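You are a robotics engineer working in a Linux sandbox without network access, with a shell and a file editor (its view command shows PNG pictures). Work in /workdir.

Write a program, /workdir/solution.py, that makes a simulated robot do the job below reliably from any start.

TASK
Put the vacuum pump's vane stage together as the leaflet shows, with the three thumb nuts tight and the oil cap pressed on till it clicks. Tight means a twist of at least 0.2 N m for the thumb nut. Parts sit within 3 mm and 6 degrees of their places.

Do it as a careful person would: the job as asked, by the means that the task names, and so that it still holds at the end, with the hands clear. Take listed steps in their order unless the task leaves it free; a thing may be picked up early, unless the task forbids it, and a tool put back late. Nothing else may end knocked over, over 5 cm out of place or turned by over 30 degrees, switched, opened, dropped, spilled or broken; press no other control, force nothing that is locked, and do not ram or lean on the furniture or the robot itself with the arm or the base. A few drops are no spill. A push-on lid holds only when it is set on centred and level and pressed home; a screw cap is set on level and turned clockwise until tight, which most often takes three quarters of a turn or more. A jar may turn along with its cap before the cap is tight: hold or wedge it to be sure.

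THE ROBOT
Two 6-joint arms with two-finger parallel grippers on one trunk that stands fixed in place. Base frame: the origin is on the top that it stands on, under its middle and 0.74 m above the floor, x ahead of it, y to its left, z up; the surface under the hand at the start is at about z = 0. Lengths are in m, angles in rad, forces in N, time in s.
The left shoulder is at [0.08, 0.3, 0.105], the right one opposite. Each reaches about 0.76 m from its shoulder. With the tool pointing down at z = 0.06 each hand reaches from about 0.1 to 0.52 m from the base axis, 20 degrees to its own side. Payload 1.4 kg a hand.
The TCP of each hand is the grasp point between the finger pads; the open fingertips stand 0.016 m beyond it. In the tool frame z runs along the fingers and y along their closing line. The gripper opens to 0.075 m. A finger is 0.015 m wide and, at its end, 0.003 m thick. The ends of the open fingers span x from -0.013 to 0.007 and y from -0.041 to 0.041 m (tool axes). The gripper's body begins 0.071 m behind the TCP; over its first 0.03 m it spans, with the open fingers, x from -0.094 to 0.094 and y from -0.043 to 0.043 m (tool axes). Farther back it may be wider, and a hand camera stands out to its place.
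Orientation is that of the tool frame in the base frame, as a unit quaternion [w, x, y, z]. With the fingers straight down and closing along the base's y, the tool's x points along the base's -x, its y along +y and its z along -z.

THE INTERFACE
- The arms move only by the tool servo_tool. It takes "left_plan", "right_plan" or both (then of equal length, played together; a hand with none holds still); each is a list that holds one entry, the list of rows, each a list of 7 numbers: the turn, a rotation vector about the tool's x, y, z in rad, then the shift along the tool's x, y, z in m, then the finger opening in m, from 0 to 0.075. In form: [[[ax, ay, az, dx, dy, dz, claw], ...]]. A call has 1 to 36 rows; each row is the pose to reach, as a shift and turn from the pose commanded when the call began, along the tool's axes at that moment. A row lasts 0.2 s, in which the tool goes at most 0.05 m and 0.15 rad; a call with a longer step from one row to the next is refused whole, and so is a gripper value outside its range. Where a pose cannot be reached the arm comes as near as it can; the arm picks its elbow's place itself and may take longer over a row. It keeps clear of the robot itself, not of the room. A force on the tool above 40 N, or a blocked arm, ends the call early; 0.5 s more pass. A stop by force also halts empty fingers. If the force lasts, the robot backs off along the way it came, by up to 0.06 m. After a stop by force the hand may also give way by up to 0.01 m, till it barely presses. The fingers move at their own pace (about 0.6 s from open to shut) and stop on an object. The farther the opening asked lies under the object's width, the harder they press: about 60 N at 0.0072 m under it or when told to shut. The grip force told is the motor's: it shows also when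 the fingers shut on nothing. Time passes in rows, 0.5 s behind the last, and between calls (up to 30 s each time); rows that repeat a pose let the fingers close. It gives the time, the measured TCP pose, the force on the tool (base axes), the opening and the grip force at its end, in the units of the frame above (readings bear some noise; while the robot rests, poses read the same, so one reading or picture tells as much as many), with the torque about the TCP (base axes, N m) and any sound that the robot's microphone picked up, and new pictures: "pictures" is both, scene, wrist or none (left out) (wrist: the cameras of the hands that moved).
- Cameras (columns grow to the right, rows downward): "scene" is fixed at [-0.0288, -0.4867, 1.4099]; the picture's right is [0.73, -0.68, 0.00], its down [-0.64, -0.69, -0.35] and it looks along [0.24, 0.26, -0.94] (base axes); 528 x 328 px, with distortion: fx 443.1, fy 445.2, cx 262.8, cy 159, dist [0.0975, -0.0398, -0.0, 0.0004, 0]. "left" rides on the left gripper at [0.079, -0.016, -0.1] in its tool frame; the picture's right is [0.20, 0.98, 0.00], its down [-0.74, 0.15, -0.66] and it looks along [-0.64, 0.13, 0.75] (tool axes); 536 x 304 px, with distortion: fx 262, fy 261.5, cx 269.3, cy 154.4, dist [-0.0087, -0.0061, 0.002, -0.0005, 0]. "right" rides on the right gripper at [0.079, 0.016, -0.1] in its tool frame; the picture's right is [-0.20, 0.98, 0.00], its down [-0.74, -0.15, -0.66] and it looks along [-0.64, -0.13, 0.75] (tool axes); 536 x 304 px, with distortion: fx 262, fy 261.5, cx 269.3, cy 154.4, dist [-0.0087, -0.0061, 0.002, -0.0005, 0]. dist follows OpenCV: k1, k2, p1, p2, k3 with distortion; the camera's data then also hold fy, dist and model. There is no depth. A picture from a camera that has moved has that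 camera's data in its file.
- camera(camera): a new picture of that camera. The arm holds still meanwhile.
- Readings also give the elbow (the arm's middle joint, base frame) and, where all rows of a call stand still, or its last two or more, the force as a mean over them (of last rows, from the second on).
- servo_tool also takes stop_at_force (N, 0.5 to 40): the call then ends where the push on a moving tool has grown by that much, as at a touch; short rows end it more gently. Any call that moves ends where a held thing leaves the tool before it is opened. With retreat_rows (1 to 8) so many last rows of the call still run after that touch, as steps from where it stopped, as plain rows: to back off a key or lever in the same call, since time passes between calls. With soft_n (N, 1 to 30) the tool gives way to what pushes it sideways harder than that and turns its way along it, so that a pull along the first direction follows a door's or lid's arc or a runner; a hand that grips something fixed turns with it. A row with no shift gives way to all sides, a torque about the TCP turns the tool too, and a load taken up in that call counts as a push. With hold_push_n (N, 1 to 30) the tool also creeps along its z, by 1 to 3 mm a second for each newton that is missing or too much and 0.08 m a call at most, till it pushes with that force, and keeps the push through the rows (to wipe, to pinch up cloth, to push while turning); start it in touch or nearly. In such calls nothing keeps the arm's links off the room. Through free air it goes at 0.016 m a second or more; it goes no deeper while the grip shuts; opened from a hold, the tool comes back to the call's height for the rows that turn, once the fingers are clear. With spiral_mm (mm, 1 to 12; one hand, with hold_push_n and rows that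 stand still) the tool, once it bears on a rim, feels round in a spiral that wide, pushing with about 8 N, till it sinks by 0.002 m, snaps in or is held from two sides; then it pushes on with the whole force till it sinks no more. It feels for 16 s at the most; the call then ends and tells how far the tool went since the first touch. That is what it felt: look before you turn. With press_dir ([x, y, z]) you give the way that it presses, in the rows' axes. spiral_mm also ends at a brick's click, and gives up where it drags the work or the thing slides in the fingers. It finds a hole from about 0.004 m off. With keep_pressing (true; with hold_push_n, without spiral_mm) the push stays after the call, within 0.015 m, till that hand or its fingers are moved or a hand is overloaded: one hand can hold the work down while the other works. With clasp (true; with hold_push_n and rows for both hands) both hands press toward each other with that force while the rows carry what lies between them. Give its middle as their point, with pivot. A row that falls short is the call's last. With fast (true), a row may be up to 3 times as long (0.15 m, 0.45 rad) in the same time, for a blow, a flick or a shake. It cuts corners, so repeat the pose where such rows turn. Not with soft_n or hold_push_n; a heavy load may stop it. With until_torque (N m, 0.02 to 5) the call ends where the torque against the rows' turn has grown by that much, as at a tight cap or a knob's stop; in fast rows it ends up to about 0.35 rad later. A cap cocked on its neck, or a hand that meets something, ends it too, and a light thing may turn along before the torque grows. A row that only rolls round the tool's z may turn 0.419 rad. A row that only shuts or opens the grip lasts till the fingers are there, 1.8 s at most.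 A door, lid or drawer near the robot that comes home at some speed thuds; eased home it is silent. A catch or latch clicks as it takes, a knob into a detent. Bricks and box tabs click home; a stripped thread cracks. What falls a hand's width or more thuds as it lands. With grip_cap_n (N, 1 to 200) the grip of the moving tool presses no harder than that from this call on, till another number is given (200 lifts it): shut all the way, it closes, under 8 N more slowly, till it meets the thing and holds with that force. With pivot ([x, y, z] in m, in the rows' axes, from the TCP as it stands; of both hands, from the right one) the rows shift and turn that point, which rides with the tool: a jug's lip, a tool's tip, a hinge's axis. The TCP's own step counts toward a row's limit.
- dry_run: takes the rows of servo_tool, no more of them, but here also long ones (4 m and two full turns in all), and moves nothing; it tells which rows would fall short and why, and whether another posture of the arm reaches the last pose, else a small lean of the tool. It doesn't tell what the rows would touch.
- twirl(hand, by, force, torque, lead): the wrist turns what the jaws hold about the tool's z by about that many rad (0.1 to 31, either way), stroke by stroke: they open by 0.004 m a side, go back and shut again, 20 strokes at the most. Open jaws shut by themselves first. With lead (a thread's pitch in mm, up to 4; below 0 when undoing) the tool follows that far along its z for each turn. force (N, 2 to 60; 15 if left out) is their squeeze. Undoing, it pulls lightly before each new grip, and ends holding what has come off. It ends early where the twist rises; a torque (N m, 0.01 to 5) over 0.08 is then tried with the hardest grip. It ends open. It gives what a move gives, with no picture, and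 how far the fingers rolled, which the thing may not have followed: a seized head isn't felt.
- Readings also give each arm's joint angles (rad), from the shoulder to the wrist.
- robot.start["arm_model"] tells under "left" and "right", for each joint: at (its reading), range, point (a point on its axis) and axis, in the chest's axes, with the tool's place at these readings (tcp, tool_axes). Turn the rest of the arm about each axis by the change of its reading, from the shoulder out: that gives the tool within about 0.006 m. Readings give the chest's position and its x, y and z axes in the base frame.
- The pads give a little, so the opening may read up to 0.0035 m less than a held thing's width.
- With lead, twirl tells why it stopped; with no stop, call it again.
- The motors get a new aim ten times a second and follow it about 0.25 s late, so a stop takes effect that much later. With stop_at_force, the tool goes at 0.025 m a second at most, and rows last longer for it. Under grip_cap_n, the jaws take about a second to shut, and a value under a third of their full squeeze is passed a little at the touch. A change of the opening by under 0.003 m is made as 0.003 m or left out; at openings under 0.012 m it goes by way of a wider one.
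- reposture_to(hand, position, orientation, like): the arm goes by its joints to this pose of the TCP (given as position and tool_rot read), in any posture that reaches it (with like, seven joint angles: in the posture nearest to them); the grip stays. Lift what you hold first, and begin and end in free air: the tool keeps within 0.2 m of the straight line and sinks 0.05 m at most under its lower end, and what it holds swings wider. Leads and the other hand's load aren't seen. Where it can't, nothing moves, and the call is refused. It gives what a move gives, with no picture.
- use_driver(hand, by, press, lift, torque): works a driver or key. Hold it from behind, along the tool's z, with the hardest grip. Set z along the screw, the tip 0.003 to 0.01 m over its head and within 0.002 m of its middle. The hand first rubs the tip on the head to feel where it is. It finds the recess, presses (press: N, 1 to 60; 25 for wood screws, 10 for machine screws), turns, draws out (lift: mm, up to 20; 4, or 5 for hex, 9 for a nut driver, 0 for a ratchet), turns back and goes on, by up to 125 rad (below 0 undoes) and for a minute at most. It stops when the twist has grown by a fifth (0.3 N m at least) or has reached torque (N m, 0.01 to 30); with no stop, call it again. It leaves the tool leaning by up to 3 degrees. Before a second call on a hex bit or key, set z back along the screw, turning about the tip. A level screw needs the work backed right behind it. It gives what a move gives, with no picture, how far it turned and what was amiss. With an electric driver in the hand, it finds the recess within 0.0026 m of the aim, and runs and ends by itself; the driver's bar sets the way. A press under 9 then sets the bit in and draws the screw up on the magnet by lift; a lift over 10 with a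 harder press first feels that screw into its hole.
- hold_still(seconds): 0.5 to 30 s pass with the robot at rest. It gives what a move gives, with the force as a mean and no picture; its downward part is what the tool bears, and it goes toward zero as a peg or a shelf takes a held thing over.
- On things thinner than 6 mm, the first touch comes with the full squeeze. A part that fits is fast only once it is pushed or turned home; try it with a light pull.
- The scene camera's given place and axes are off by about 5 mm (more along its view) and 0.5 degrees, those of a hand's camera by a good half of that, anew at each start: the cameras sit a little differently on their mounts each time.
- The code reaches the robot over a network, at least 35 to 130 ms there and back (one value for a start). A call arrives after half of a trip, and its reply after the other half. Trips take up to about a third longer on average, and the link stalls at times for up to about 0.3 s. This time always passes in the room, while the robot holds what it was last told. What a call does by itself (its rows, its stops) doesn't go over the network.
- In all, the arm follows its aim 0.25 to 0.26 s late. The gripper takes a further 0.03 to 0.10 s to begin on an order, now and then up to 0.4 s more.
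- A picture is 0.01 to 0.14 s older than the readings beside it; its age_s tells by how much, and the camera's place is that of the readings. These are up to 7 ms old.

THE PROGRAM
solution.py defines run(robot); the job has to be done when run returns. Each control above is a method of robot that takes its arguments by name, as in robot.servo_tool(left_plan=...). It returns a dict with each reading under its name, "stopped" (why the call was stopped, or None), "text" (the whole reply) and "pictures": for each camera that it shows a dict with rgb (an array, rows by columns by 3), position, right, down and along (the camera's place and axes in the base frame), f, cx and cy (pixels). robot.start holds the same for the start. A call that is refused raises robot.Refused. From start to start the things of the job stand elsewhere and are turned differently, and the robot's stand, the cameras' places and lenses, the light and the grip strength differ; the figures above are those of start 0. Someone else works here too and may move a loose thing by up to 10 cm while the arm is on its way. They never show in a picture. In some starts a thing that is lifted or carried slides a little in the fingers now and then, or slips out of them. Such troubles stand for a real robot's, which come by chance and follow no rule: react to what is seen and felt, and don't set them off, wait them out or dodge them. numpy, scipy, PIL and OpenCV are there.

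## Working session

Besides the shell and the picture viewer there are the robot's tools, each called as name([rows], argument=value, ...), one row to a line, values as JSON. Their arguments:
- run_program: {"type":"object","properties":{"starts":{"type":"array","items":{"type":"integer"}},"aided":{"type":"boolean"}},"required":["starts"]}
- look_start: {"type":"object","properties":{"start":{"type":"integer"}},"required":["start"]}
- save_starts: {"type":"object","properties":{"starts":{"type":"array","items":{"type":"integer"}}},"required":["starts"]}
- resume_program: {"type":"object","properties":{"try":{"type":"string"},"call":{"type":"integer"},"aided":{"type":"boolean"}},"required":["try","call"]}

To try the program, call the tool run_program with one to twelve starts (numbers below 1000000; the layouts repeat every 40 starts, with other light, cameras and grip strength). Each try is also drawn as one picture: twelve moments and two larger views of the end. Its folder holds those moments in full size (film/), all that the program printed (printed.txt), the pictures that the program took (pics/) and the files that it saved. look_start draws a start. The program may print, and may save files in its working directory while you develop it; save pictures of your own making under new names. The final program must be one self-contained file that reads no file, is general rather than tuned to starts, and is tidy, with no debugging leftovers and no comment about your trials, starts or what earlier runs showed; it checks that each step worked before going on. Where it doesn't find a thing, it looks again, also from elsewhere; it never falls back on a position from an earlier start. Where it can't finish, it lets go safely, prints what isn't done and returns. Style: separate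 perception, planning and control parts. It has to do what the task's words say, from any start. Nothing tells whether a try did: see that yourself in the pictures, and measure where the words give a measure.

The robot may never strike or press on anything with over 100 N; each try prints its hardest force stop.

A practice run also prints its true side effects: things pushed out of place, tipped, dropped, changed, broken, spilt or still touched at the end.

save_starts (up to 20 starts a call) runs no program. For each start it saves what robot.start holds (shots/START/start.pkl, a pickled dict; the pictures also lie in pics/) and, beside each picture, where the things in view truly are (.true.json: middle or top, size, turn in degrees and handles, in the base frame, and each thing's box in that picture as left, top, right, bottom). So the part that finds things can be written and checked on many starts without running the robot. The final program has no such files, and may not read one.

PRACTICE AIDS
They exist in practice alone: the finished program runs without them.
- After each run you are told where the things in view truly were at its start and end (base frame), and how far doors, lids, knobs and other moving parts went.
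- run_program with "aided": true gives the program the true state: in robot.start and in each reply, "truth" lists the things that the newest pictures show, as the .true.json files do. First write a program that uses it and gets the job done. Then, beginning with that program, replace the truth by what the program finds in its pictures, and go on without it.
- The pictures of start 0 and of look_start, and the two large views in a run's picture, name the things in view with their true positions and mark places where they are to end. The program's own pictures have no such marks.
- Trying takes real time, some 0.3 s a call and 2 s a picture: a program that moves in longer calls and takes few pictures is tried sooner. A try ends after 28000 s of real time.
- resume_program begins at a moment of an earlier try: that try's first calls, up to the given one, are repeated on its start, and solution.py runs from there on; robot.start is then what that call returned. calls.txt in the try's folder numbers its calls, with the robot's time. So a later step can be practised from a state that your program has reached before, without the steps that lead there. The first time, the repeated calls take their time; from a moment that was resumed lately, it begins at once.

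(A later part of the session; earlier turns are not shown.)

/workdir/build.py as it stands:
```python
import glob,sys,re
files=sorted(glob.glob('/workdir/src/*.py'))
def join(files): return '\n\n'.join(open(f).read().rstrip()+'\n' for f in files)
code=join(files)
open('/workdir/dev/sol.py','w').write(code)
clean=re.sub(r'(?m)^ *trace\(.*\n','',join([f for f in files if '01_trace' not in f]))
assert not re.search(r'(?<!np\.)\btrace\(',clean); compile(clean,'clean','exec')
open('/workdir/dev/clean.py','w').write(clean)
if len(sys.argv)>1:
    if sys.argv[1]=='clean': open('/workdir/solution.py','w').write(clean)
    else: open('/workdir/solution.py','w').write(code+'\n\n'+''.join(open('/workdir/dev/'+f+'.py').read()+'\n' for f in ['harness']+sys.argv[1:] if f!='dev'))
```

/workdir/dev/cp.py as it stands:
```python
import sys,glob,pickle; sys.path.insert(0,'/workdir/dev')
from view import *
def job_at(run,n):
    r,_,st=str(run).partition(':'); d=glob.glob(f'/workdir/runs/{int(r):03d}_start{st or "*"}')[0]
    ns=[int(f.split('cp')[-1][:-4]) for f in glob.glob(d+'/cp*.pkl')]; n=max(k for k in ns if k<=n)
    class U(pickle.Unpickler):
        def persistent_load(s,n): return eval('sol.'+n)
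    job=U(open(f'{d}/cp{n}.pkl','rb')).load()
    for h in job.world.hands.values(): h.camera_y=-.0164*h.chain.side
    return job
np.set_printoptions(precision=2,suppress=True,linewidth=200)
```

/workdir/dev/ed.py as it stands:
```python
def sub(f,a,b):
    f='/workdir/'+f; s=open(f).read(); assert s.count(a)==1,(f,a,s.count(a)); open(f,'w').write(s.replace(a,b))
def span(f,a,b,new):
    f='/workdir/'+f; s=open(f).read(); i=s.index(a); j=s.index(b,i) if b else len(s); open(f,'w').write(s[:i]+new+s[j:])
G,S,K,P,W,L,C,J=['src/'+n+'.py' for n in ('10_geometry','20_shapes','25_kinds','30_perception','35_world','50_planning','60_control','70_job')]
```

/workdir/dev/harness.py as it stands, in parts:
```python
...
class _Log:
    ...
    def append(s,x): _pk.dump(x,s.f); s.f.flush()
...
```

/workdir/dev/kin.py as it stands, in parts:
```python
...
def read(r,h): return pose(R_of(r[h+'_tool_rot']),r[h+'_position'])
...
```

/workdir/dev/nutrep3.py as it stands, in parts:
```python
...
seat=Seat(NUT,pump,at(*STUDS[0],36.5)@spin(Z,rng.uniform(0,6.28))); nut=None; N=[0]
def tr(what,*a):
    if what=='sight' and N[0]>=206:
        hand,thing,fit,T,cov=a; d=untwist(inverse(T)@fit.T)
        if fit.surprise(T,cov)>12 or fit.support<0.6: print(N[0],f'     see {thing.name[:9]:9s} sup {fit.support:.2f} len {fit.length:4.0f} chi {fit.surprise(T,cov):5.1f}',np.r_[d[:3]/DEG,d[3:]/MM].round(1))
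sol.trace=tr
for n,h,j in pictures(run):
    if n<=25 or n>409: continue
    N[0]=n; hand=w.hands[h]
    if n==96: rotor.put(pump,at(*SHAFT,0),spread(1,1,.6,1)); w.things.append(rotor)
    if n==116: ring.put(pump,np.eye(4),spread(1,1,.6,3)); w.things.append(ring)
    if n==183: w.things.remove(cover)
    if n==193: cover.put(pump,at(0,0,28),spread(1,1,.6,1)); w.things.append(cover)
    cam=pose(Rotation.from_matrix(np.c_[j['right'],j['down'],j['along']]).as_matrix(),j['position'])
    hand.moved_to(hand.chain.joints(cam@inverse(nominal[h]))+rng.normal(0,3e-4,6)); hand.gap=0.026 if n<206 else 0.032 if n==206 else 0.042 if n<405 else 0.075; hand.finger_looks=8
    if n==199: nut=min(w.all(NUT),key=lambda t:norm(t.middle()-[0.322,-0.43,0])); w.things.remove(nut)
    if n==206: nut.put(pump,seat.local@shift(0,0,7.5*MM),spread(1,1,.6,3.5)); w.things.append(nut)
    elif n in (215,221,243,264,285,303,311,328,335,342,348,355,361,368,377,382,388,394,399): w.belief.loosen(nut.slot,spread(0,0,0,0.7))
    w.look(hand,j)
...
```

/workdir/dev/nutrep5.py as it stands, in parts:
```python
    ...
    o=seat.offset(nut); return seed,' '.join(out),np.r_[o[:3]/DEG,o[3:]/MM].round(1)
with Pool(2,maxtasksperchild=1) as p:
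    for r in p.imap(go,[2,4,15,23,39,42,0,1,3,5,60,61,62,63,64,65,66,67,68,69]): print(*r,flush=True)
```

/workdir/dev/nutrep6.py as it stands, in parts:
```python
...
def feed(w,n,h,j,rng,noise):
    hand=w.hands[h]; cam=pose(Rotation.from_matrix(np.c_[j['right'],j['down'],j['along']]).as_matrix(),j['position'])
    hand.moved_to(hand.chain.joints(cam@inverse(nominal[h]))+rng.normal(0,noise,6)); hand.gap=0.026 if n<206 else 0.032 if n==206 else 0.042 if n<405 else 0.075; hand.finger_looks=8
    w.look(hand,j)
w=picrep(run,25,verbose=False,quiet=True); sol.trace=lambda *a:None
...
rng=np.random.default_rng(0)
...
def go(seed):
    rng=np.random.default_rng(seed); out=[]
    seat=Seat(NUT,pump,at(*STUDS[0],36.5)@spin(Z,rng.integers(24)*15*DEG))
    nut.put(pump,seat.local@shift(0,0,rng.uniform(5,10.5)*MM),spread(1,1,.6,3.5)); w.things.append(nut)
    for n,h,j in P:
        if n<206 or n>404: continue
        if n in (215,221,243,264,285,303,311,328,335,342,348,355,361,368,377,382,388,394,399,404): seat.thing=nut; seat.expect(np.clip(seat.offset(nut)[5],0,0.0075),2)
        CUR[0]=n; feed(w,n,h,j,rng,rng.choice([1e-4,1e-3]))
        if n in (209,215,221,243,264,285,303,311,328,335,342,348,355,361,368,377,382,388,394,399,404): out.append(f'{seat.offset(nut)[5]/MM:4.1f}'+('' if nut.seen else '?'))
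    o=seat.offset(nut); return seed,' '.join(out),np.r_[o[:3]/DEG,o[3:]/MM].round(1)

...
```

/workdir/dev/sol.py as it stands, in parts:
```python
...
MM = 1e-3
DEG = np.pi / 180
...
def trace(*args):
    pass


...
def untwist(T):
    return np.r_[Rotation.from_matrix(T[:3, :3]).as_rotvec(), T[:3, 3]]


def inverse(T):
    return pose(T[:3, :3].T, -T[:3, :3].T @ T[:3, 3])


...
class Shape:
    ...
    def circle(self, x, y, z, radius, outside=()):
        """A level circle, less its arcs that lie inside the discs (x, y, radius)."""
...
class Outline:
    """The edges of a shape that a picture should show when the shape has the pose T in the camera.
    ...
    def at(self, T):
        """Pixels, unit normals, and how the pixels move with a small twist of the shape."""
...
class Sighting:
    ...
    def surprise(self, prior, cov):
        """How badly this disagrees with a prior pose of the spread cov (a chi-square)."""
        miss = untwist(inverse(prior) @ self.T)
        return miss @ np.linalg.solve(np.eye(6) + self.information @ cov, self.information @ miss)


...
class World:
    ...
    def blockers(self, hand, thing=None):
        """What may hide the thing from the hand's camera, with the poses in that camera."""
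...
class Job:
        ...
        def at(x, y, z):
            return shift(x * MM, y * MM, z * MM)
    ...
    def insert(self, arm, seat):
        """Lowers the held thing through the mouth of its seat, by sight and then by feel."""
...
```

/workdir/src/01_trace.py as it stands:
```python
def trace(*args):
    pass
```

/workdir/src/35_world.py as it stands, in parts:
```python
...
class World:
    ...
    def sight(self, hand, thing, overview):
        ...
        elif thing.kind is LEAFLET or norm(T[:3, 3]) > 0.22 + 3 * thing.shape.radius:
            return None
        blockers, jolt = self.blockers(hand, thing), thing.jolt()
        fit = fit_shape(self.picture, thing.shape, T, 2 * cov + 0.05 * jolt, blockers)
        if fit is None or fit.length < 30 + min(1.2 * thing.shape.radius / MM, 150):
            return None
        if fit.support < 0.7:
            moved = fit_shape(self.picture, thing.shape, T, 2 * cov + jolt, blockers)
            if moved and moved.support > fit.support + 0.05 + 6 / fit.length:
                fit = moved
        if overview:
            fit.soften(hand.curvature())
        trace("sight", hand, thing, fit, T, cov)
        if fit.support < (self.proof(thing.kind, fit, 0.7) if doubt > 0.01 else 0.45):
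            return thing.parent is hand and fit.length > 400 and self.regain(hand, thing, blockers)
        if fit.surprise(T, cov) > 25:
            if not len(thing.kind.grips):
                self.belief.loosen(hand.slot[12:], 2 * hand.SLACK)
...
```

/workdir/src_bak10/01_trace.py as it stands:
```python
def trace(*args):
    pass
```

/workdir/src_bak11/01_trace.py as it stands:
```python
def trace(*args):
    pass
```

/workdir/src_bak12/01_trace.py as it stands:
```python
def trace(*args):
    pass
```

```bash
cd /workdir/dev && python - <<'E'
s=open('nutrep5.py').read()
s=s[:s.index('with Pool')]
s=s.replace("        feed(w,n,h,j,rng,rng.choice([1e-4,1e-3]))\n","        CUR[0]=n; feed(w,n,h,j,rng,rng.choice([1e-4,1e-3]))\n")
s+='''
CUR=[0]
def tr(what,*a):
    if what=='sight' and CUR[0] in WATCH:
        hand,thing,fit,T,cov=a; d=untwist(inverse(T)@fit.T)
        print(CUR[0],f'     see {thing.name[:9]:9s} sup {fit.support:.2f} len {fit.length:4.0f} chi {fit.surprise(T,cov):5.1f}',np.r_[d[:3]/DEG,d[3:]/MM].round(1),'sig',(np.sqrt(np.diag(cov))/np.repeat([DEG,MM],3)).round(1))
        if thing is pump and CUR[0]==WATCH[-2]:
            im=cv2.resize(w.picture.rgb[...,::-1].astype(np.uint8),None,fx=3,fy=3,interpolation=cv2.INTER_CUBIC)
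            for TT,c in ((T,(0,255,0)),(fit.T,(0,0,255))):
                for u,v in Outline(w.picture,thing.shape,TT,w.blockers(hand,thing)).at(TT)[0]: cv2.circle(im,(int(u*3+1),int(v*3+1)),1,c,-1)
            cv2.imwrite(f'/workdir/tmp/p{CUR[0]}.png',im[:700,500:1600])
sol.trace=tr
import os
for seed,WATCH in ((68,(361,368,377,382)),(15,(287,303,305,311,313,314,315,328))):
    if os.fork()==0: go(seed); sys.stdout.flush(); os._exit(0)
    os.wait()
'''
open('nutrep6.py','w').write(s)
E
OMP_NUM_THREADS=1 timeout 570 python -u nutrep6.py; ls ../tmp/p3*.png
```

```text
all found at 25
361      see pump base sup 0.80 len  587 chi  10.6 [-0.  -0.1  0.  -0.4  0.7 -0.2] sig [0.1 0.1 0.1 0.3 0.2 0.2]
361      see end cover sup 0.69 len  737 chi 342.1 [ 0.2  2.  -0.3 -0.   0.3  1.1] sig [0.1 0.  0.1 0.1 0.1 0.1]
361      see stator ri sup 0.73 len  498 chi   6.1 [-0.1  0.2  0.2 -0.  -0.   0.3] sig [0.1 0.1 0.1 0.1 0.1 0.1]
361      see thumb nut sup 0.78 len  312 chi   2.4 [-0.8 -1.3  0.   0.  -0.4 -0.7] sig [1.  1.  1.  0.6 0.6 2. ]
361      see thumb nut sup 0.80 len  112 chi   0.5 [ 0.   0.   0.  -0.1 -0.2 -0. ] sig [0.1 0.1 0.6 0.1 0.1 0.2]
368      see pump base sup 0.78 len  559 chi   6.3 [-0.1 -0.3  0.   0.2  0.4 -0.1] sig [0.1 0.1 0.1 0.3 0.3 0.2]
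368      see end cover sup 0.69 len  733 chi   2.3 [-0.   0.1 -0.1  0.1 -0.1  0.1] sig [0.2 0.1 0.2 0.2 0.2 0.2]
368      see stator ri sup 0.71 len  496 chi   5.2 [-0.1  0.2  0.1  0.1 -0.1  0.3] sig [0.1 0.1 0.1 0.1 0.1 0.1]
368      see thumb nut sup 0.81 len  298 chi   3.5 [-1.1 -1.4  0.   0.  -0.6 -1. ] sig [1.  1.  1.  0.6 0.6 2. ]
368      see thumb nut sup 0.76 len  114 chi   1.0 [-0.   0.  -0.   0.1 -0.3 -0. ] sig [0.1 0.1 0.6 0.1 0.1 0.2]
377      see pump base sup 0.75 len  555 chi 579.9 [ 2.   3.2 -0.2  0.2  0.4 -2.3] sig [0.1 0.1 0.1 0.4 0.3 0.3]
377      see end cover sup 0.58 len  951 chi 330.2 [-0.4 -1.9 -0.2 -0.9 -0.2  3.3] sig [0.2 0.1 0.2 0.2 0.2 0.2]
377      see stator ri sup 0.61 len  564 chi 308.7 [ 0.4 -0.9  1.4 -1.8  0.2  2. ] sig [0.2 0.1 0.1 0.1 0.2 0.2]
377      see thumb nut sup 0.80 len  326 chi   8.7 [-1.6  0.9  0.   0.5 -0.1  4.6] sig [1.  1.  1.  0.6 0.6 2. ]
382      see pump base sup 0.77 len  529 chi  46.2 [ 0.1  1.1  0.2 -0.9 -1.2 -0.9] sig [0.2 0.1 0.1 0.4 0.4 0.4]
382      see end cover sup 0.44 len  855 chi 333.6 [ 0.2 -0.3 -1.7 -1.1  1.2  2.5] sig [0.3 0.1 0.2 0.2 0.2 0.3]
382      see stator ri sup 0.58 len  500 chi  46.5 [ 0.1 -0.2 -0.3  0.3  1.6  0.6] sig [0.3 0.2 0.2 0.3 0.3 0.4]
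382      see thumb nut sup 0.73 len  326 chi   6.6 [-1.5  1.2  0.   1.  -0.9  1.1] sig [1.  1.  1.  0.6 0.6 2. ]
287      see pump base sup 0.76 len  535 chi 633.5 [-0.3  2.5  0.3  1.8  2.3 -0.1] sig [0.1 0.1 0.1 0.5 0.4 0.3]
287      see end cover sup 0.56 len  871 chi 714.8 [-0.2 -1.7  1.2 -3.  -2.6  0.1] sig [0.2 0.1 0.1 0.1 0.2 0.2]
287      see stator ri sup 0.64 len  668 chi 630.4 [ 0.4 -1.2  0.1 -2.1 -3.1  0.5] sig [0.2 0.1 0.1 0.1 0.2 0.2]
287      see thumb nut sup 0.79 len  320 chi 394.6 [ 1.2 -0.4  0.  -1.5 -3.6  0.9] sig [0.4 0.4 1.  0.3 0.3 0.3]
303      see pump base sup 0.75 len  522 chi  48.9 [-0.1  0.9  0.3  0.3  0.3 -0.2] sig [0.1 0.1 0.1 0.5 0.4 0.4]
303      see end cover sup 0.62 len  827 chi 813.3 [ 0.2 -1.9 -0.1 -3.  -3.   0.1] sig [0.2 0.1 0.1 0.1 0.2 0.2]
303      see stator ri sup 0.62 len  572 chi   5.0 [-0.2 -0.3 -0.3 -0.1  0.  -0.4] sig [0.2 0.2 0.2 0.2 0.3 0.3]
303      see thumb nut sup 0.77 len  318 chi  46.9 [ 2.2  0.5 -0.1 -2.1 -3.5 -0.5] sig [1.  1.  1.  0.6 0.6 2. ]
305      see pump base sup 0.75 len  547 chi 161.8 [ 0.8  2.3 -0.1 -0.3 -0.5 -0.5] sig [0.2 0.2 0.1 0.6 0.5 0.5]
305      see end cover sup 0.70 len  728 chi  21.3 [-0.3 -0.5 -0.1 -0.7  0.1  0.3] sig [0.2 0.2 0.2 0.2 0.2 0.3]
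305      see stator ri sup 0.63 len  527 chi  22.9 [-0.  -0.3 -0.3 -0.5  0.5 -0.2] sig [0.2 0.1 0.1 0.1 0.2 0.2]
305      see thumb nut sup 0.79 len  316 chi   9.7 [ 0.3 -0.5  0.1 -0.2 -0.3  0.3] sig [0.4 0.4 4.1 0.3 0.3 0.3]
311      see pump base sup 0.72 len  546 chi  31.3 [ 0.1  0.6  0.4  0.6  0.3 -0.3] sig [0.1 0.1 0.1 0.5 0.4 0.4]
311      see end cover sup 0.68 len  770 chi   8.6 [-0.1 -0.3 -0.  -0.2  0.4  0.3] sig [0.2 0.2 0.2 0.2 0.2 0.2]
311      see stator ri sup 0.64 len  561 chi   5.0 [-0.  -0.2 -0.1 -0.1  0.3 -0.1] sig [0.2 0.1 0.1 0.1 0.2 0.2]
311      see thumb nut sup 0.79 len  308 chi  64.7 [ 2.5 -0.6 -0.  -3.1 -3.6 -0.6] sig [1.  1.  1.  0.6 0.6 2. ]
313      see pump base sup 0.68 len  607 chi 214.6 [-0.   1.8  0.   0.9  1.3 -0.3] sig [0.1 0.1 0.1 0.5 0.4 0.3]
313      see end cover sup 0.65 len  862 chi 199.4 [ 0.2 -0.8 -0.1 -1.2 -1.8  0.3] sig [0.2 0.1 0.1 0.1 0.2 0.2]
313      see stator ri sup 0.62 len  455 chi 156.1 [ 0.1 -0.5 -0.3 -1.  -1.6 -0. ] sig [0.2 0.1 0.1 0.1 0.2 0.2]
313      see thumb nut sup 0.76 len  304 chi  73.2 [ 0.3 -0.3 -0.6 -0.4 -1.9  0.6] sig [0.4 0.4 4.1 0.3 0.4 0.4]
314      see pump base sup 0.65 len  660 chi 243.7 [0.7 2.  0.1 1.3 1.2 0.1] sig [0.1 0.2 0.1 0.6 0.4 0.5]
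314      see end cover sup 0.65 len  759 chi  12.4 [-0.2 -0.4  0.  -0.5  0.1  0.3] sig [0.2 0.2 0.2 0.2 0.2 0.3]
314      see stator ri sup 0.67 len  507 chi   6.0 [ 0.  -0.3  0.  -0.3  0.2 -0. ] sig [0.2 0.3 0.2 0.2 0.2 0.3]
314      see thumb nut sup 0.77 len  310 chi  10.4 [ 0.2 -0.2  0.1 -0.  -0.6  0.4] sig [0.4 0.4 4.2 0.3 0.3 0.3]
315      see pump base sup 0.63 len  581 chi  25.5 [-0.   0.7  0.2  0.2 -0.2  0. ] sig [0.1 0.1 0.1 0.4 0.4 0.3]
315      see end cover sup 0.64 len  813 chi   4.0 [-0.  -0.1 -0.1 -0.3 -0.1  0.1] sig [0.2 0.2 0.2 0.2 0.2 0.2]
315      see stator ri sup 0.66 len  522 chi   2.5 [ 0.  -0.2 -0.  -0.1  0.  -0. ] sig [0.2 0.2 0.1 0.1 0.2 0.2]
315      see thumb nut sup 0.78 len  318 chi   1.4 [ 0.1 -0.  -0.  -0.1 -0.1 -0. ] sig [0.3 0.3 4.2 0.2 0.2 0.2]
328      see pump base sup 0.75 len  533 chi  25.5 [ 0.2  0.3  0.1  0.5 -1.4 -0.7] sig [0.1 0.1 0.1 0.6 0.4 0.5]
328      see end cover sup 0.64 len  862 chi 148.5 [-0.1  0.5 -0.   0.6  2.  -0.4] sig [0.2 0.1 0.2 0.2 0.2 0.2]
328      see stator ri sup 0.60 len  658 chi 102.1 [ 0.4  0.2 -0.   0.6  1.9 -0.1] sig [0.2 0.1 0.1 0.1 0.2 0.3]
328      see thumb nut sup 0.32 len  282 chi  13.8 [ 1.1 -1.4 -0.  -0.5 -1.2 -5.1] sig [1.  1.  1.  0.6 0.6 2. ]
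../tmp/p315.png
../tmp/p377.png
```

View /workdir/tmp/p377.png

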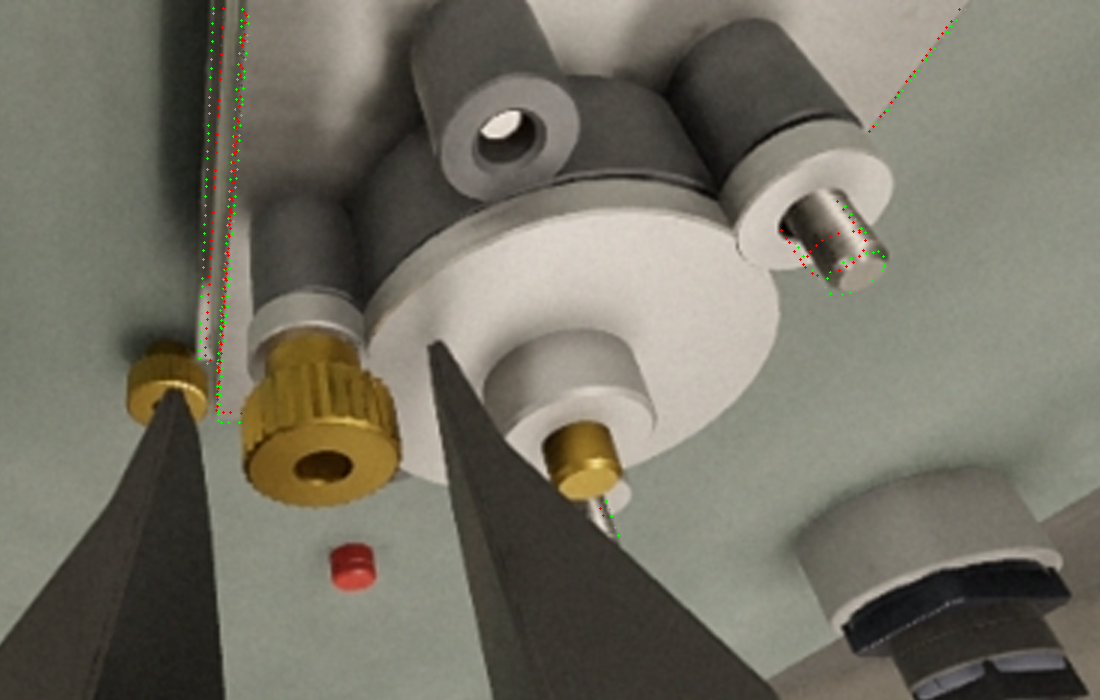

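```bash
cd /workdir && cat dev/tr; cat dev/rep; sed -n 1,60p dev/replay.py; for d in runs/*/; do [ -f $d/printed.txt ] && n=$(grep -c "see pump" $d/printed.txt) && [ $n -gt 100 ] && echo -n "$(basename $d):$n "; done; echo; grep "see pump" runs/056_start439/printed.txt | head -3; ls runs/056_start439 | head -20
```

```text
#!/bin/bash
# usage: tr run[:start] [from] [to] [v|m]
r=${1%%:*}; s=${1#*:}; [ "$s" = "$1" ] && s='*'
f=$(ls -d /workdir/runs/$(printf %03d $r)_start$s | head -1)/trace.txt
awk -F'[][]' -v a=${2:-0} -v b=${3:-99999} '/^\[[0-9]+\]/{n=$2} n>=a&&n<=b' $f | if [ "$4" = v ]; then cat; elif [ "$4" = m ]; then grep -v "     see "; else grep -v -e "     see " -e "servo_tool.*\]  $" -e reposture; fi | cut -c1-${COLS:-200}
#!/bin/bash
# usage: rep RUN  -- one-line summaries of all starts of a run
for d in $(ls -dv /workdir/runs/$(printf %03d $1)_start*); do
f=$d/trace.txt
echo "== ${d##*_} calls $(tail -1 $f | cut -d']' -f1 | tr -d '[') done $(grep -c DONE $f) spirals $(grep -c '] spiral' $f) tamps $(grep -c tamped $f) | $(grep -o 'stroke 0\.[2-9][0-9]' $f | cut -d' ' -f2 | tr '\n' ' ')"
grep -e TROUBLE -e MOVED -e Error -e REFUSED -e "heard" -e "stopped in" -e "out of reach" $f | grep -v -e "it sank" -e "torque grew" -e "'snap'" | sed -E 's/servo_tool (left|right) rows [0-9]+ t [0-9.]+//; s/M \[[^]]*\]//; s/  */ /g' | cut -c1-${COLS:-150} | head -${N:-12}
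done
from cp import *
class End(Exception): pass
class Replay:
    class Refused(Exception): pass
    def __init__(s,LOG,n,last): s.LOG,s.n,s.last,s.start=LOG,n,last,None
    def __getattr__(s,name):
        def call(**k):
            s.n+=1
            while s.LOG[s.n][0]=='camera': s.n+=1
            if s.n>s.last: raise End
            assert s.LOG[s.n][0]==name,(s.n,name,s.LOG[s.n][0])
            if isinstance(s.LOG[s.n][2],str): raise s.Refused(s.LOG[s.n][2])
            return s.LOG[s.n][2]
        return call
def replay(run,n,last,hook=None):
    LOG,EV=load(run); r,_,st=run.partition(':'); d=glob.glob(f'/workdir/runs/{int(r):03d}_start{st}')[0]
    n=max(k for k in [int(f.split('cp')[-1][:-4]) for f in glob.glob(d+'/cp*.pkl')] if k<=n)
    job=job_at(run,n); robot=Replay(LOG,n,last)
    for a in job.arms.values(): a.robot=robot
    if hook: hook(job,robot)
    try:
        for k,seat in enumerate(job.seats()):
            if k<len(job.log): seat.__dict__.update(job.log[k].__dict__); continue
            job.complete(seat)
    except (End,Impasse): pass
    return job

calls.pkl
calls.txt
cp101.pkl
cp114.pkl
cp129.pkl
cp142.pkl
cp155.pkl
cp172.pkl
cp27.pkl
cp275.pkl
cp395.pkl
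cp47.pkl
cp513.pkl
cp521.pkl
cp529.pkl
cp545.pkl
cp68.pkl
cp82.pkl
events.pkl
film
```

```bash
cd /workdir && for d in runs/*/; do [ -f $d/trace.txt ] && n=$(grep -c "see pump" $d/trace.txt) && [ $n -gt 100 ] && echo -n "$(basename $d | sed s/_start/:/) "; done; echo; grep "see pump" runs/056_start439/trace.txt | head -3; cat dev/full.py | head -70; df -h /workdir | tail -1
```

```text
026:1 026:12 026:14 026:23 026:27 026:3 026:39 026:8 027:1 027:18 027:29 027:33 027:34 027:39 027:7 028:10 028:15 028:16 028:17 028:20 028:23 028:34 031:13 031:21 031:22 031:23 031:24 031:25 031:30 031:34 032:1 032:35 032:36 032:38 036:41 036:45 036:47 036:54 036:58 036:63 036:65 036:67 036:72 036:74 039:42 039:44 039:46 039:48 039:52 041:60 041:61 041:62 041:66 041:68 041:69 041:70 041:71 041:73 041:75 041:76 041:77 042:56 043:78 043:79 043:80 043:81 043:82 043:83 043:84 043:85 043:86 043:88 043:89 045:87 045:89 045:90 045:91 045:92 045:93 045:94 045:95 045:96 045:97 045:98 045:99 050:100 050:103 050:211 050:62 050:63 050:68 056:439 
[24]      see pump base sup 0.90 len  416 chi   6.9 [-0.3  0.4 -0.3  1.4 -2.8 -1.6]
[36]      see pump base sup 0.78 len 1354 chi  26.5 [-0.5  0.8 -0.   2.  -1.3  1.6]
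[38]      see pump base sup 0.76 len 1431 chi   2.5 [-0.   0.1  0.1 -0.1 -0.1  0.2]
def dev_run(robot,resume=None,first=None,stop=None):
    robot=Logged(robot)
    job=restore(resume,robot) if resume else Job(robot); W[0]=job.world
    try:
        if not resume: job.log=[]; job.persist('table',job.survey); checkpoint(job)
        if first: first(job)
        for k,seat in enumerate(job.seats()):
            if k<len(job.log): seat.__dict__.update(job.log[k].__dict__); continue
            if stop and stop(job,seat): break
            job.complete(seat); job.log.append(seat); say('DONE',seat.kind.name);  checkpoint(job)
    except Exception: say(_tb.format_exc()); print(_tb.format_exc()[-150:])
    try:
        job.finish(); job.report()
        if 'truth' in robot.start: robot.camera(camera='scene')
    except Exception: say(_tb.format_exc()); print(_tb.format_exc()[-150:])
run=dev_run
/dev/vda        252G  6.2G   76G   8% /
```

```bash
cd /workdir && python - <<'E'
import glob,re,numpy as np,collections
rows=[]
for f in glob.glob('runs/0[345]*/trace.txt'):
    last=''
    for l in open(f):
        if 'DONE' in l: last=l.split('DONE')[1].strip()
        m=re.match(r'\[(\d+)\]\s+see (pump base|pin rack|vane rack) +sup ([\d.]+) len +(\d+) chi +([\d.]+) \[(.*)\]',l)
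        if m and last: rows.append((f.split('/')[1],int(m[1]),m[2],float(m[3]),int(m[4]),float(m[5]),np.array(m[6].split(),float),last))
print(len(rows))
for name in ('pump base','pin rack','vane rack'):
    r=[x for x in rows if x[2]==name and x[3]>=0.45]
    print(name,len(r),[ (t,sum(x[5]>t for x in r)) for t in (25,50,100,200,400,800)])
big=[x for x in rows if x[2]=='pump base' and x[5]>100 and x[3]>=0.45]
print(collections.Counter(x[7] for x in big)); print(collections.Counter(x[0] for x in big).most_common(25))
L=np.array([x[4] for x in big]); S=np.array([x[3] for x in big]); print(np.histogram(L,[0,200,400,600,800,1000,1500,3000])[0],np.histogram(S,[.45,.5,.55,.6,.65,.7,.75,.8,1])[0])
allp=[x for x in rows if x[2]=='pump base']; print(np.histogram([x[4] for x in allp],[0,200,400,600,800,1000,1500,3000])[0],np.histogram([x[3] for x in allp],[0,.45,.5,.55,.6,.65,.7,.75,.8,1])[0])
for x in sorted(big,key=lambda x:-x[5])[:24]: print(*x)
E
```

```text
17221
pump base 11729 [(25, 346), (50, 109), (100, 34), (200, 11), (400, 2), (800, 0)]
pin rack 2180 [(25, 35), (50, 5), (100, 0), (200, 0), (400, 0), (800, 0)]
vane rack 3309 [(25, 73), (50, 18), (100, 5), (200, 0), (400, 0), (800, 0)]
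Counter({'end cover': 16, 'thumb nut': 8, 'dowel pin': 5, 'vane': 4, 'rotor': 1})
[('043_start79', 17), ('042_start56', 2), ('039_start44', 2), ('031_start23', 1), ('045_start91', 1), ('050_start63', 1), ('040_start51', 1), ('050_start211', 1), ('042_start10', 1), ('045_start96', 1), ('039_start48', 1), ('039_start46', 1), ('039_start52', 1), ('043_start88', 1), ('043_start89', 1), ('032_start1', 1)]
[ 2  3 22  2  1  4  0] [ 0  0  0  1  3 17  8  5]
[ 389 2715 3273 2384 1345 1524  101] [   2    2    2   23   88  372 1204 2439 7599]
039_start48 374 pump base 0.88 388 463.6 [ 0.8  3.5  0.  -0.6  1.7  1.2] thumb nut
043_start79 340 pump base 0.71 570 440.7 [-0.8  3.1  0.4 -1.5  1.1 -0.5] end cover
043_start79 272 pump base 0.74 580 332.9 [0.5 2.5 0.6 0.3 1.6 0.4] end cover
043_start79 304 pump base 0.7 584 303.7 [ 0.1  2.5  0.3 -0.8  2.2  0.6] end cover
040_start51 67 pump base 0.75 944 262.5 [ 0.3  2.1  0.2  0.4 -1.3  2.8] dowel pin
043_start79 246 pump base 0.68 451 260.8 [-0.3  1.9 -0.2  1.7  0.5 -1.4] end cover
043_start79 310 pump base 0.72 534 260.6 [-0.9  2.  -0.1  0.4  3.1 -1.6] end cover
050_start63 369 pump base 0.69 456 255.1 [-0.2  1.8  1.1  0.9  0.6 -1.9] thumb nut
043_start89 88 pump base 0.84 182 247.0 [ 1.1  3.7  0.  -0.6  2.  -0.6] rotor
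032_start1 255 pump base 0.74 748 221.6 [ 2.2 -0.1 -0.2 -2.   1.6 -2.6] vane
043_start79 218 pump base 0.72 430 204.7 [ 0.2  1.9  0.1  1.   1.5 -0.9] end cover
043_start79 220 pump base 0.74 432 197.5 [ 0.   1.7  0.2  0.9  1.9 -0.5] end cover
043_start79 556 pump base 0.79 430 196.1 [-0.6  2.2 -0.2  1.5  0.6  0.3] thumb nut
043_start79 292 pump base 0.74 542 191.3 [-0.9  1.5 -0.   0.8  1.6 -1.2] end cover
043_start79 290 pump base 0.73 429 188.3 [-0.3  1.9  0.5 -0.6  2.3 -0.8] end cover
042_start56 63 pump base 0.82 1129 182.4 [-1.   1.5  0.1  1.7  3.3 -6.4] dowel pin
043_start79 555 pump base 0.76 297 177.9 [-1.1  2.3  0.6  2.2 -0.7  0. ] thumb nut
045_start91 198 pump base 0.72 349 174.5 [ 0.5  2.5  0.6  0.8 -1.4  3. ] end cover
043_start79 323 pump base 0.74 544 169.3 [ 0.5  2.   0.1 -0.3  2.9  0.1] end cover
043_start79 325 pump base 0.72 562 165.8 [ 1.1  1.9  0.1  0.4 -1.4 -0.2] end cover
043_start79 253 pump base 0.75 564 163.5 [1.3 1.7 0.5 0.3 1.2 0.9] end cover
042_start56 61 pump base 0.61 1180 152.2 [ 1.6  1.9 -1.2 -0.3 -2.6 -6.2] dowel pin
050_start211 742 pump base 0.7 181 149.2 [ 0.5  2.9  1.  -0.7  1.3  1.3] thumb nut
043_start88 132 pump base 0.75 606 140.0 [-0.4  0.8 -0.  -1.6 -1.9  1.3] vane
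```

```bash
cd /workdir && grep -n "if fit.support < 0.7" -B2 -A 20 src/35_world.py && python - <<'E'
import sys; sys.path.insert(0,'dev')
from ed import *
sub(W,'''            if moved and moved.support > fit.support + 0.05 + 6 / fit.length:
''','''            lead = 0.05 if len(thing.kind.grips) else 0.2  # a fixed thing shifts only by a jolt to the hand
            if moved and moved.support > fit.support + lead + 6 / fit.length:
''')
E
python build.py full; cd dev; sed -i 's/\[2,4,15,23,39,42,0,1,3,5,60,61,62,63,64,65,66,67,68,69\]/[2,4,15,23,39,42,3,67,68,69]+list(range(70,92))/' nutrep5.py; OMP_NUM_THREADS=1 timeout 570 python nutrep5.py | cut -c1-150
```

```text
142-        if fit is None or fit.length < 30 + min(1.2 * thing.shape.radius / MM, 150):
143-            return None
144:        if fit.support < 0.7:
145-            moved = fit_shape(self.picture, thing.shape, T, 2 * cov + jolt, blockers)
146-            if moved and moved.support > fit.support + 0.05 + 6 / fit.length:
147-                fit = moved
148-        if overview:
149-            fit.soften(hand.curvature())
150-        trace("sight", hand, thing, fit, T, cov)
151-        if fit.support < (self.proof(thing.kind, fit, 0.7) if doubt > 0.01 else 0.45):
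152-            return thing.parent is hand and fit.length > 400 and self.regain(hand, thing, blockers)
153-        if fit.surprise(T, cov) > 25:
154-            if not len(thing.kind.grips):
155-                self.belief.loosen(hand.slot[12:], 2 * hand.SLACK)
156-            elif fit.support < 0.6 or fit.surprise(T, cov + 4 * jolt) > 25:
157-                return None
158-            else:
159-                size = next(s for s in (0.03, 0.1, 0.3, 1, 4) if s == 4 or fit.surprise(T, cov + s * jolt) < 10)
160-                self.belief.cov[np.ix_(thing.slot, thing.slot)] += size * jolt
161-        trust = 0.2 if overview else 1.0
162-        self.belief.update(hand.camera, thing, fit.T, trust * fit.information, trust * fit.pull)
163-        return True
164-
all found at 25
2  7.5  6.9  5.7  5.4  4.8  3.9  3.0  2.8  2.1  1.6  0.9  0.5 -0.2 -0.7 -0.9 -0.7 -0.8 -0.6 -0.8 -0.8 -0.8 [ 1.4  0.8 -0.   0.2  0.3 -0.8]
4  7.6  6.8  6.0  5.3  4.8  4.0  3.3  2.9  2.2  1.7  1.1  0.5 -0.2 -0.6 -0.8 -0.6 -0.8 -0.7 -0.6 -0.7 -0.8 [ 1.3  0.8 -0.   0.2  0.3 -0.8]
15  7.6  6.7  6.1  5.4  4.1  3.8  3.1  2.8  2.1  1.5  1.0  0.4 -0.2 -0.6 -0.9 -0.7 -0.8 -0.8 -0.6 -0.8 -0.8 [ 1.3  0.8 -0.   0.2  0.3 -0.8]
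23  7.5  6.8  5.6  5.4  4.8  4.0  3.2  2.9  2.2  1.7  1.1  0.5 -0.1 -0.4 -0.7 -0.6 -0.6 -0.6 -0.6 -0.5 -0.7 [ 1.3  0.9 -0.   0.2  0.4 -0.7]
39  7.3  6.9  6.1  5.4  4.8  4.1  3.4  3.0  2.3  1.7  1.1  0.5 -0.1 -0.5 -0.7 -0.6 -0.6 -0.5 -0.6 -0.4 -0.7 [ 1.2  0.9 -0.   0.2  0.5 -0.7]
42  7.3  6.5  5.5  5.1  4.6  3.8  3.2  2.8  2.0  1.5  0.9  0.3 -0.3 -0.6 -0.9 -0.6 -0.8 -0.6 -0.7 -0.7 -0.7 [ 1.3  0.8 -0.   0.3  0.3 -0.7]
3  7.6  6.8  5.9  5.3  4.8  4.0  3.2  2.9  2.1  1.7  1.0  0.6 -0.1 -0.7 -0.9 -0.7 -0.9 -0.6 -0.7 -0.7 -0.8 [ 1.3  0.9 -0.   0.2  0.3 -0.8]
67  7.5  6.7  6.0  5.2  4.8  4.0  3.2  2.8  2.1  1.6  1.0  0.5 -0.1 -0.7 -0.8 -0.6 -0.7 -0.6 -0.6 -0.6 -0.7 [ 1.3  0.8 -0.   0.2  0.4 -0.7]
68  7.5  6.5  5.9  5.3  4.8  4.0  3.2  2.8  2.1  1.7  1.0  0.5 -0.1 -0.6 -0.9 -0.5 -0.8 -0.6 -0.6 -0.7 -0.7 [ 1.3  0.9 -0.   0.3  0.3 -0.7]
69  7.2  6.5  5.7  5.1  3.9  3.7  2.9  2.6  2.0  1.5  0.9  0.3 -0.2 -0.7 -0.8 -0.7 -0.8 -0.7 -0.7 -0.8 -0.8 [ 1.4  0.9 -0.   0.3  0.3 -0.8]
70  7.5  6.7  5.9  5.3  4.8  4.0  3.2  2.8  2.1  1.6  1.0  0.4 -0.1 -0.5 -0.8 -0.7 -0.8 -0.7 -0.7 -0.8 -0.7 [ 1.3  0.9 -0.   0.2  0.4 -0.7]
71  7.5  6.7  5.9  5.3  4.8  4.0  3.3  2.9  2.1  1.7  1.1  0.4 -0.2 -0.6 -0.9 -0.6 -0.7 -0.7 -0.6 -0.7 -0.7 [ 1.4  0.9 -0.   0.3  0.2 -0.7]
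72  7.5  6.7  5.8  5.2  4.8  4.0  3.3  2.9  2.1  1.6  1.1  0.3 -0.2 -0.6 -0.8 -0.7 -0.8 -0.7 -0.6 -0.7 -0.7 [ 1.4  0.8 -0.   0.2  0.3 -0.7]
73  7.5  6.8  6.0  5.4  4.7  4.0  3.3  2.9  2.2  1.7  1.1  0.4 -0.1 -0.6 -0.8 -0.7 -0.8 -0.6 -0.7 -0.7 -0.7 [ 1.3  0.9 -0.   0.2  0.3 -0.7]
74  7.5  6.5  5.8  5.3  4.6  4.0  3.3  2.8  2.2  1.7  1.1  0.4 -0.2 -0.6 -0.9 -0.7 -0.7 -0.7 -0.6 -0.7 -0.8 [ 1.3  0.9 -0.   0.2  0.4 -0.8]
75  7.5  6.6  6.0  5.4  4.8  4.0  3.0  2.9  2.2  1.6  1.0  0.4 -0.1 -0.6 -0.8 -0.7 -0.8 -0.7 -0.6 -0.7 -0.8 [ 1.3  0.8 -0.   0.2  0.4 -0.8]
76  7.5  6.8  6.0  5.1  4.8  4.0  3.3  2.9  2.2  1.6  1.0  0.4 -0.2 -0.6 -0.9 -0.7 -0.8 -0.6 -0.6 -0.7 -0.8 [ 1.4  0.8 -0.   0.2  0.3 -0.8]
77  7.3  6.5  5.6  5.2  4.7  3.9  3.1  2.8  2.1  1.6  0.9  0.4 -0.2 -0.6 -0.9 -0.7 -0.8 -0.7 -0.7 -0.8 -0.8 [ 1.5  0.9 -0.   0.3  0.4 -0.8]
78  7.6  6.7  5.9  5.1  4.7  4.0  3.2  2.9  2.2  1.6  1.0  0.5 -0.2 -0.7 -0.8 -0.7 -0.8 -0.7 -0.6 -0.7 -0.7 [ 1.3  0.8 -0.   0.2  0.3 -0.7]
79  7.5  6.7  5.9  5.4  4.8  4.0  3.2  2.8  2.1  1.6  1.1  0.4 -0.2 -0.6 -0.8 -0.8 -0.8 -0.6 -0.7 -0.8 -0.8 [ 1.3  0.9 -0.   0.3  0.3 -0.8]
80  7.5  6.6  5.9  5.3  4.7  4.0  3.2  2.9  2.1  1.6  1.1  0.4  0.0 -0.6 -0.9 -0.9 -0.8 -0.6 -0.6 -0.7 -0.8 [ 1.3  0.9 -0.   0.3  0.2 -0.8]
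81  7.6  6.7  5.9  5.3  4.8  4.1  3.3  2.8  2.1  1.6  1.0  0.5 -0.2 -0.5 -0.9 -0.7 -0.8 -0.7 -0.7 -0.7 -0.8 [ 1.3  0.8 -0.   0.2  0.3 -0.8]
82  7.5  6.7  5.9  5.2  4.7  4.0  3.4  2.9  2.1  1.7  1.1  0.4 -0.2 -0.6 -0.9 -0.6 -0.8 -0.7 -0.6 -0.7 -0.8 [ 1.3  0.8 -0.   0.2  0.3 -0.8]
83  7.5  6.8  5.9  5.4  4.8  4.0  3.2  2.8  2.2  1.6  1.1  0.4 -0.0 -0.7 -0.8 -0.6 -0.8 -0.7 -0.7 -0.6 -0.8 [ 1.3  0.8 -0.   0.2  0.3 -0.8]
84  7.7  6.5  5.9  5.2  4.4  4.1  3.3  2.8  2.3  1.7  1.1  0.5 -0.1 -0.4 -0.7 -0.6 -0.6 -0.6 -0.6 -0.5 -0.7 [ 1.3  0.8 -0.   0.2  0.5 -0.7]
85  7.5  6.8  5.9  5.3  4.8  4.1  3.2  2.8  2.1  1.6  1.1  0.4 -0.1 -0.7 -0.8 -0.7 -0.8 -0.7 -0.7 -0.7 -0.8 [ 1.3  0.8 -0.   0.2  0.3 -0.8]
86  7.5  6.7  5.8  5.3  4.8  4.0  3.2  2.9  2.2  1.6  1.0  0.4 -0.2 -0.6 -0.8 -0.7 -0.8 -0.6 -0.7 -0.8 -0.8 [ 1.3  0.8 -0.   0.2  0.4 -0.8]
87  7.3  6.5  5.6  5.1  4.7  3.9  3.2  2.8  2.1  1.5  0.9  0.3 -0.2 -0.6 -0.9 -0.7 -0.8 -0.7 -0.7 -0.8 -0.8 [ 1.3  0.8 -0.   0.3  0.3 -0.8]
88  7.5  6.7  6.0  5.3  4.7  3.9  3.2  2.8  2.1  1.6  1.0  0.5 -0.2 -0.7 -0.9 -0.7 -0.8 -0.7 -0.7 -0.7 -0.8 [ 1.3  0.8 -0.   0.2  0.4 -0.8]
89  7.5  6.6  5.9  5.4  4.8  4.0  3.3  2.9  2.1  1.6  1.0  0.5 -0.1 -0.7 -0.9 -0.7 -0.8 -0.6 -0.7 -0.8 -0.7 [ 1.2  0.9 -0.   0.2  0.3 -0.7]
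90  7.5  6.6  6.0  5.3  4.2  4.1  3.3  3.0  2.3  1.7  1.0  0.6 -0.1 -0.5 -0.7 -0.6 -0.7 -0.5 -0.5 -0.5 -0.7 [ 1.3  1.  -0.   0.2  0.5 -0.7]
91  7.6  6.8  5.9  5.3  4.8  4.0  3.3  2.8  2.1  1.6  1.1  0.4 -0.2 -0.7 -0.8 -0.6 -0.8 -0.6 -0.6 -0.7 -0.7 [ 1.3  0.8 -0.   0.2  0.3 -0.7]
```

```bash
cd /workdir && cat dev/res.py dev/capres.py; grep -n "def restore" -A 16 src/01_trace.py; grep -n "def checkpoint" -A 10 src/01_trace.py; sed -n 270,280p runs/056_start439/calls.txt; dev/tr 56 268 277 v | grep -v "     see" | cut -c1-120
```

```text
def _first(job):
    t,=job.world.all(COVER)
    job.world.lose(t); job.world.lost_near=np.array([.27,-.05,.02]); NCALL[0]=222; open('n0','w').write('222')
    for a in job.arms.values():
        a.command=None; a.take(a.robot.start); a.opening=a.hand.gap
def run(robot): dev_run(robot,'/workdir/runs/043_start89/cp212.pkl',_first,stop=lambda job,seat: seat.kind is NUT)
def run(robot):
    robot=Logged(robot); job=Job(robot); w=W[0]=job.world
    try:
        for arm in job.arms.values():
            if not is_parked(arm.hand): arm.follow(between([arm.hand.q, job.planner.raised(arm.hand, arm.hand.q, 0.1), TUCK(arm), PARKED]), look=True)
        pump=w.add(PUMP,shift(.3,0,.05),spread(.05,.5,3,.3)); w.add(LEAFLET,shift(.579,-.196,0)@spin(Z,5*DEG),spread(.05,1,3,.3))
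        w.add(PIN_RACK,shift(.38,.31,0),spread(.05,1,3,.3)); w.add(VANE_RACK,shift(.23,-.24,0),spread(.05,1,3,.3))
        far=lambda k,n:[w.add(k,shift(0,0,.001),spread(1,1,1,1),pump) for _ in range(n)]
        T=far(PIN,2)+far(ROTOR,1)+far(RING,1)+far(VANE,4)+[w.add(COVER,shift(0,0,STAGE_MM*MM),spread(.5,.5,.5,.5),pump)]
        T+=[w.add(NUT,shift(x*MM,y*MM,(STAGE_MM+COVER_MM)*MM),spread(.5,.5,.5,.5),pump) for x,y in STUDS]
        for t in T: t.fitted=True
        for t in T:
            if t.kind in (PIN,ROTOR,VANE): t.local=shift(0,0,-.035)
        for arm in job.arms.values():
            job.use(arm.hand); eyes=[]
            for d in (.38,.3,.25):
                job.look_at(arm,pump.middle(),d,eyes,WIDE_OPEN); eyes.append(arm.hand.camera.pose()[:3,3])
        w.lost_near=np.array([.05,.08,.005]); checkpoint(job)
        job.complete(list(job.seats())[-1])
    except Exception: say(_tb.format_exc()); print(_tb.format_exc()[-300:])
    job.finish(); job.report(); robot.camera(camera='scene')
def TUCK(arm): return np.r_[arm.hand.q[0],TUCKED]
270 687.5 s reposture_to
271 688.7 s servo_tool
272 690.0 s servo_tool
273 691.1 s servo_tool
274 693.2 s servo_tool
275 695.4 s servo_tool
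276 696.3 s dry_run
277 701.4 s servo_tool
278 702.4 s reposture_to
279 704.4 s servo_tool
280 705.9 s servo_tool
[268]   servo_tool right rows 4 t 685.5 gap 0.0245 F [-1.0, -0.3, 0.8] M [-0.01, 0.09, 0.09]  
[268] gap 24.5 26.0
[269]   servo_tool right rows 29 t 686.7 gap 0.0245 F [1.0, -1.6, 0.1] M [0.04, 0.5, -0.14] stopped in row 4 (right hand
[270]   reposture_to right rows 0 t 687.5 gap 0.0245 F [2.8, 0.0, -0.4] M [-0.08, 0.46, 0.0]  
[271]   servo_tool right rows 3 t 688.7 gap 0.0245 F [0.4, 1.4, 1.1] M [-0.06, -0.02, 0.33]  
[271] wring 2 0.33 0.27
[272]   servo_tool right rows 3 t 690.0 gap 0.0245 F [2.4, -0.1, 2.2] M [-0.12, 0.09, 0.49]  
[272] wring 4 0.49 0.51
[273]   servo_tool right rows 3 t 691.1 gap 0.0414 F [-0.1, 0.8, 0.0] M [0.02, -0.01, -0.03]  
[274]   servo_tool right rows 7 t 693.2 gap 0.0414 F [-0.4, -0.5, -0.7] M [0.0, 0.01, 0.0]  
[274] stroke 0.49 [ 1.5  0.1 -0. ] [ 0.1  0.6 -1.1]
[275]   servo_tool right rows 7 t 695.4 gap 0.0414 F [-1.0, 0.7, -0.5] M [0.0, -0.01, 0.04]  
[275] DONE thumb nut
[275] CHECKPOINT
[276]   dry every row is in reach
[276] grip thumb nut right yaw -15 pitch 10 10 26 aside 0.0 open 42 room 54 0.03
[277]   servo_tool right rows 22 t 701.4 gap 0.0414 F [0.4, 0.0, -0.6] M [-0.03, -0.02, 0.0]  
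[277] at grip [-0.05 -0.33  0.84 -1.38 -2.07 -0.7 ]
[277] at grip [-0.05 -0.33  0.84  3.65 -1.97 28.87]
```

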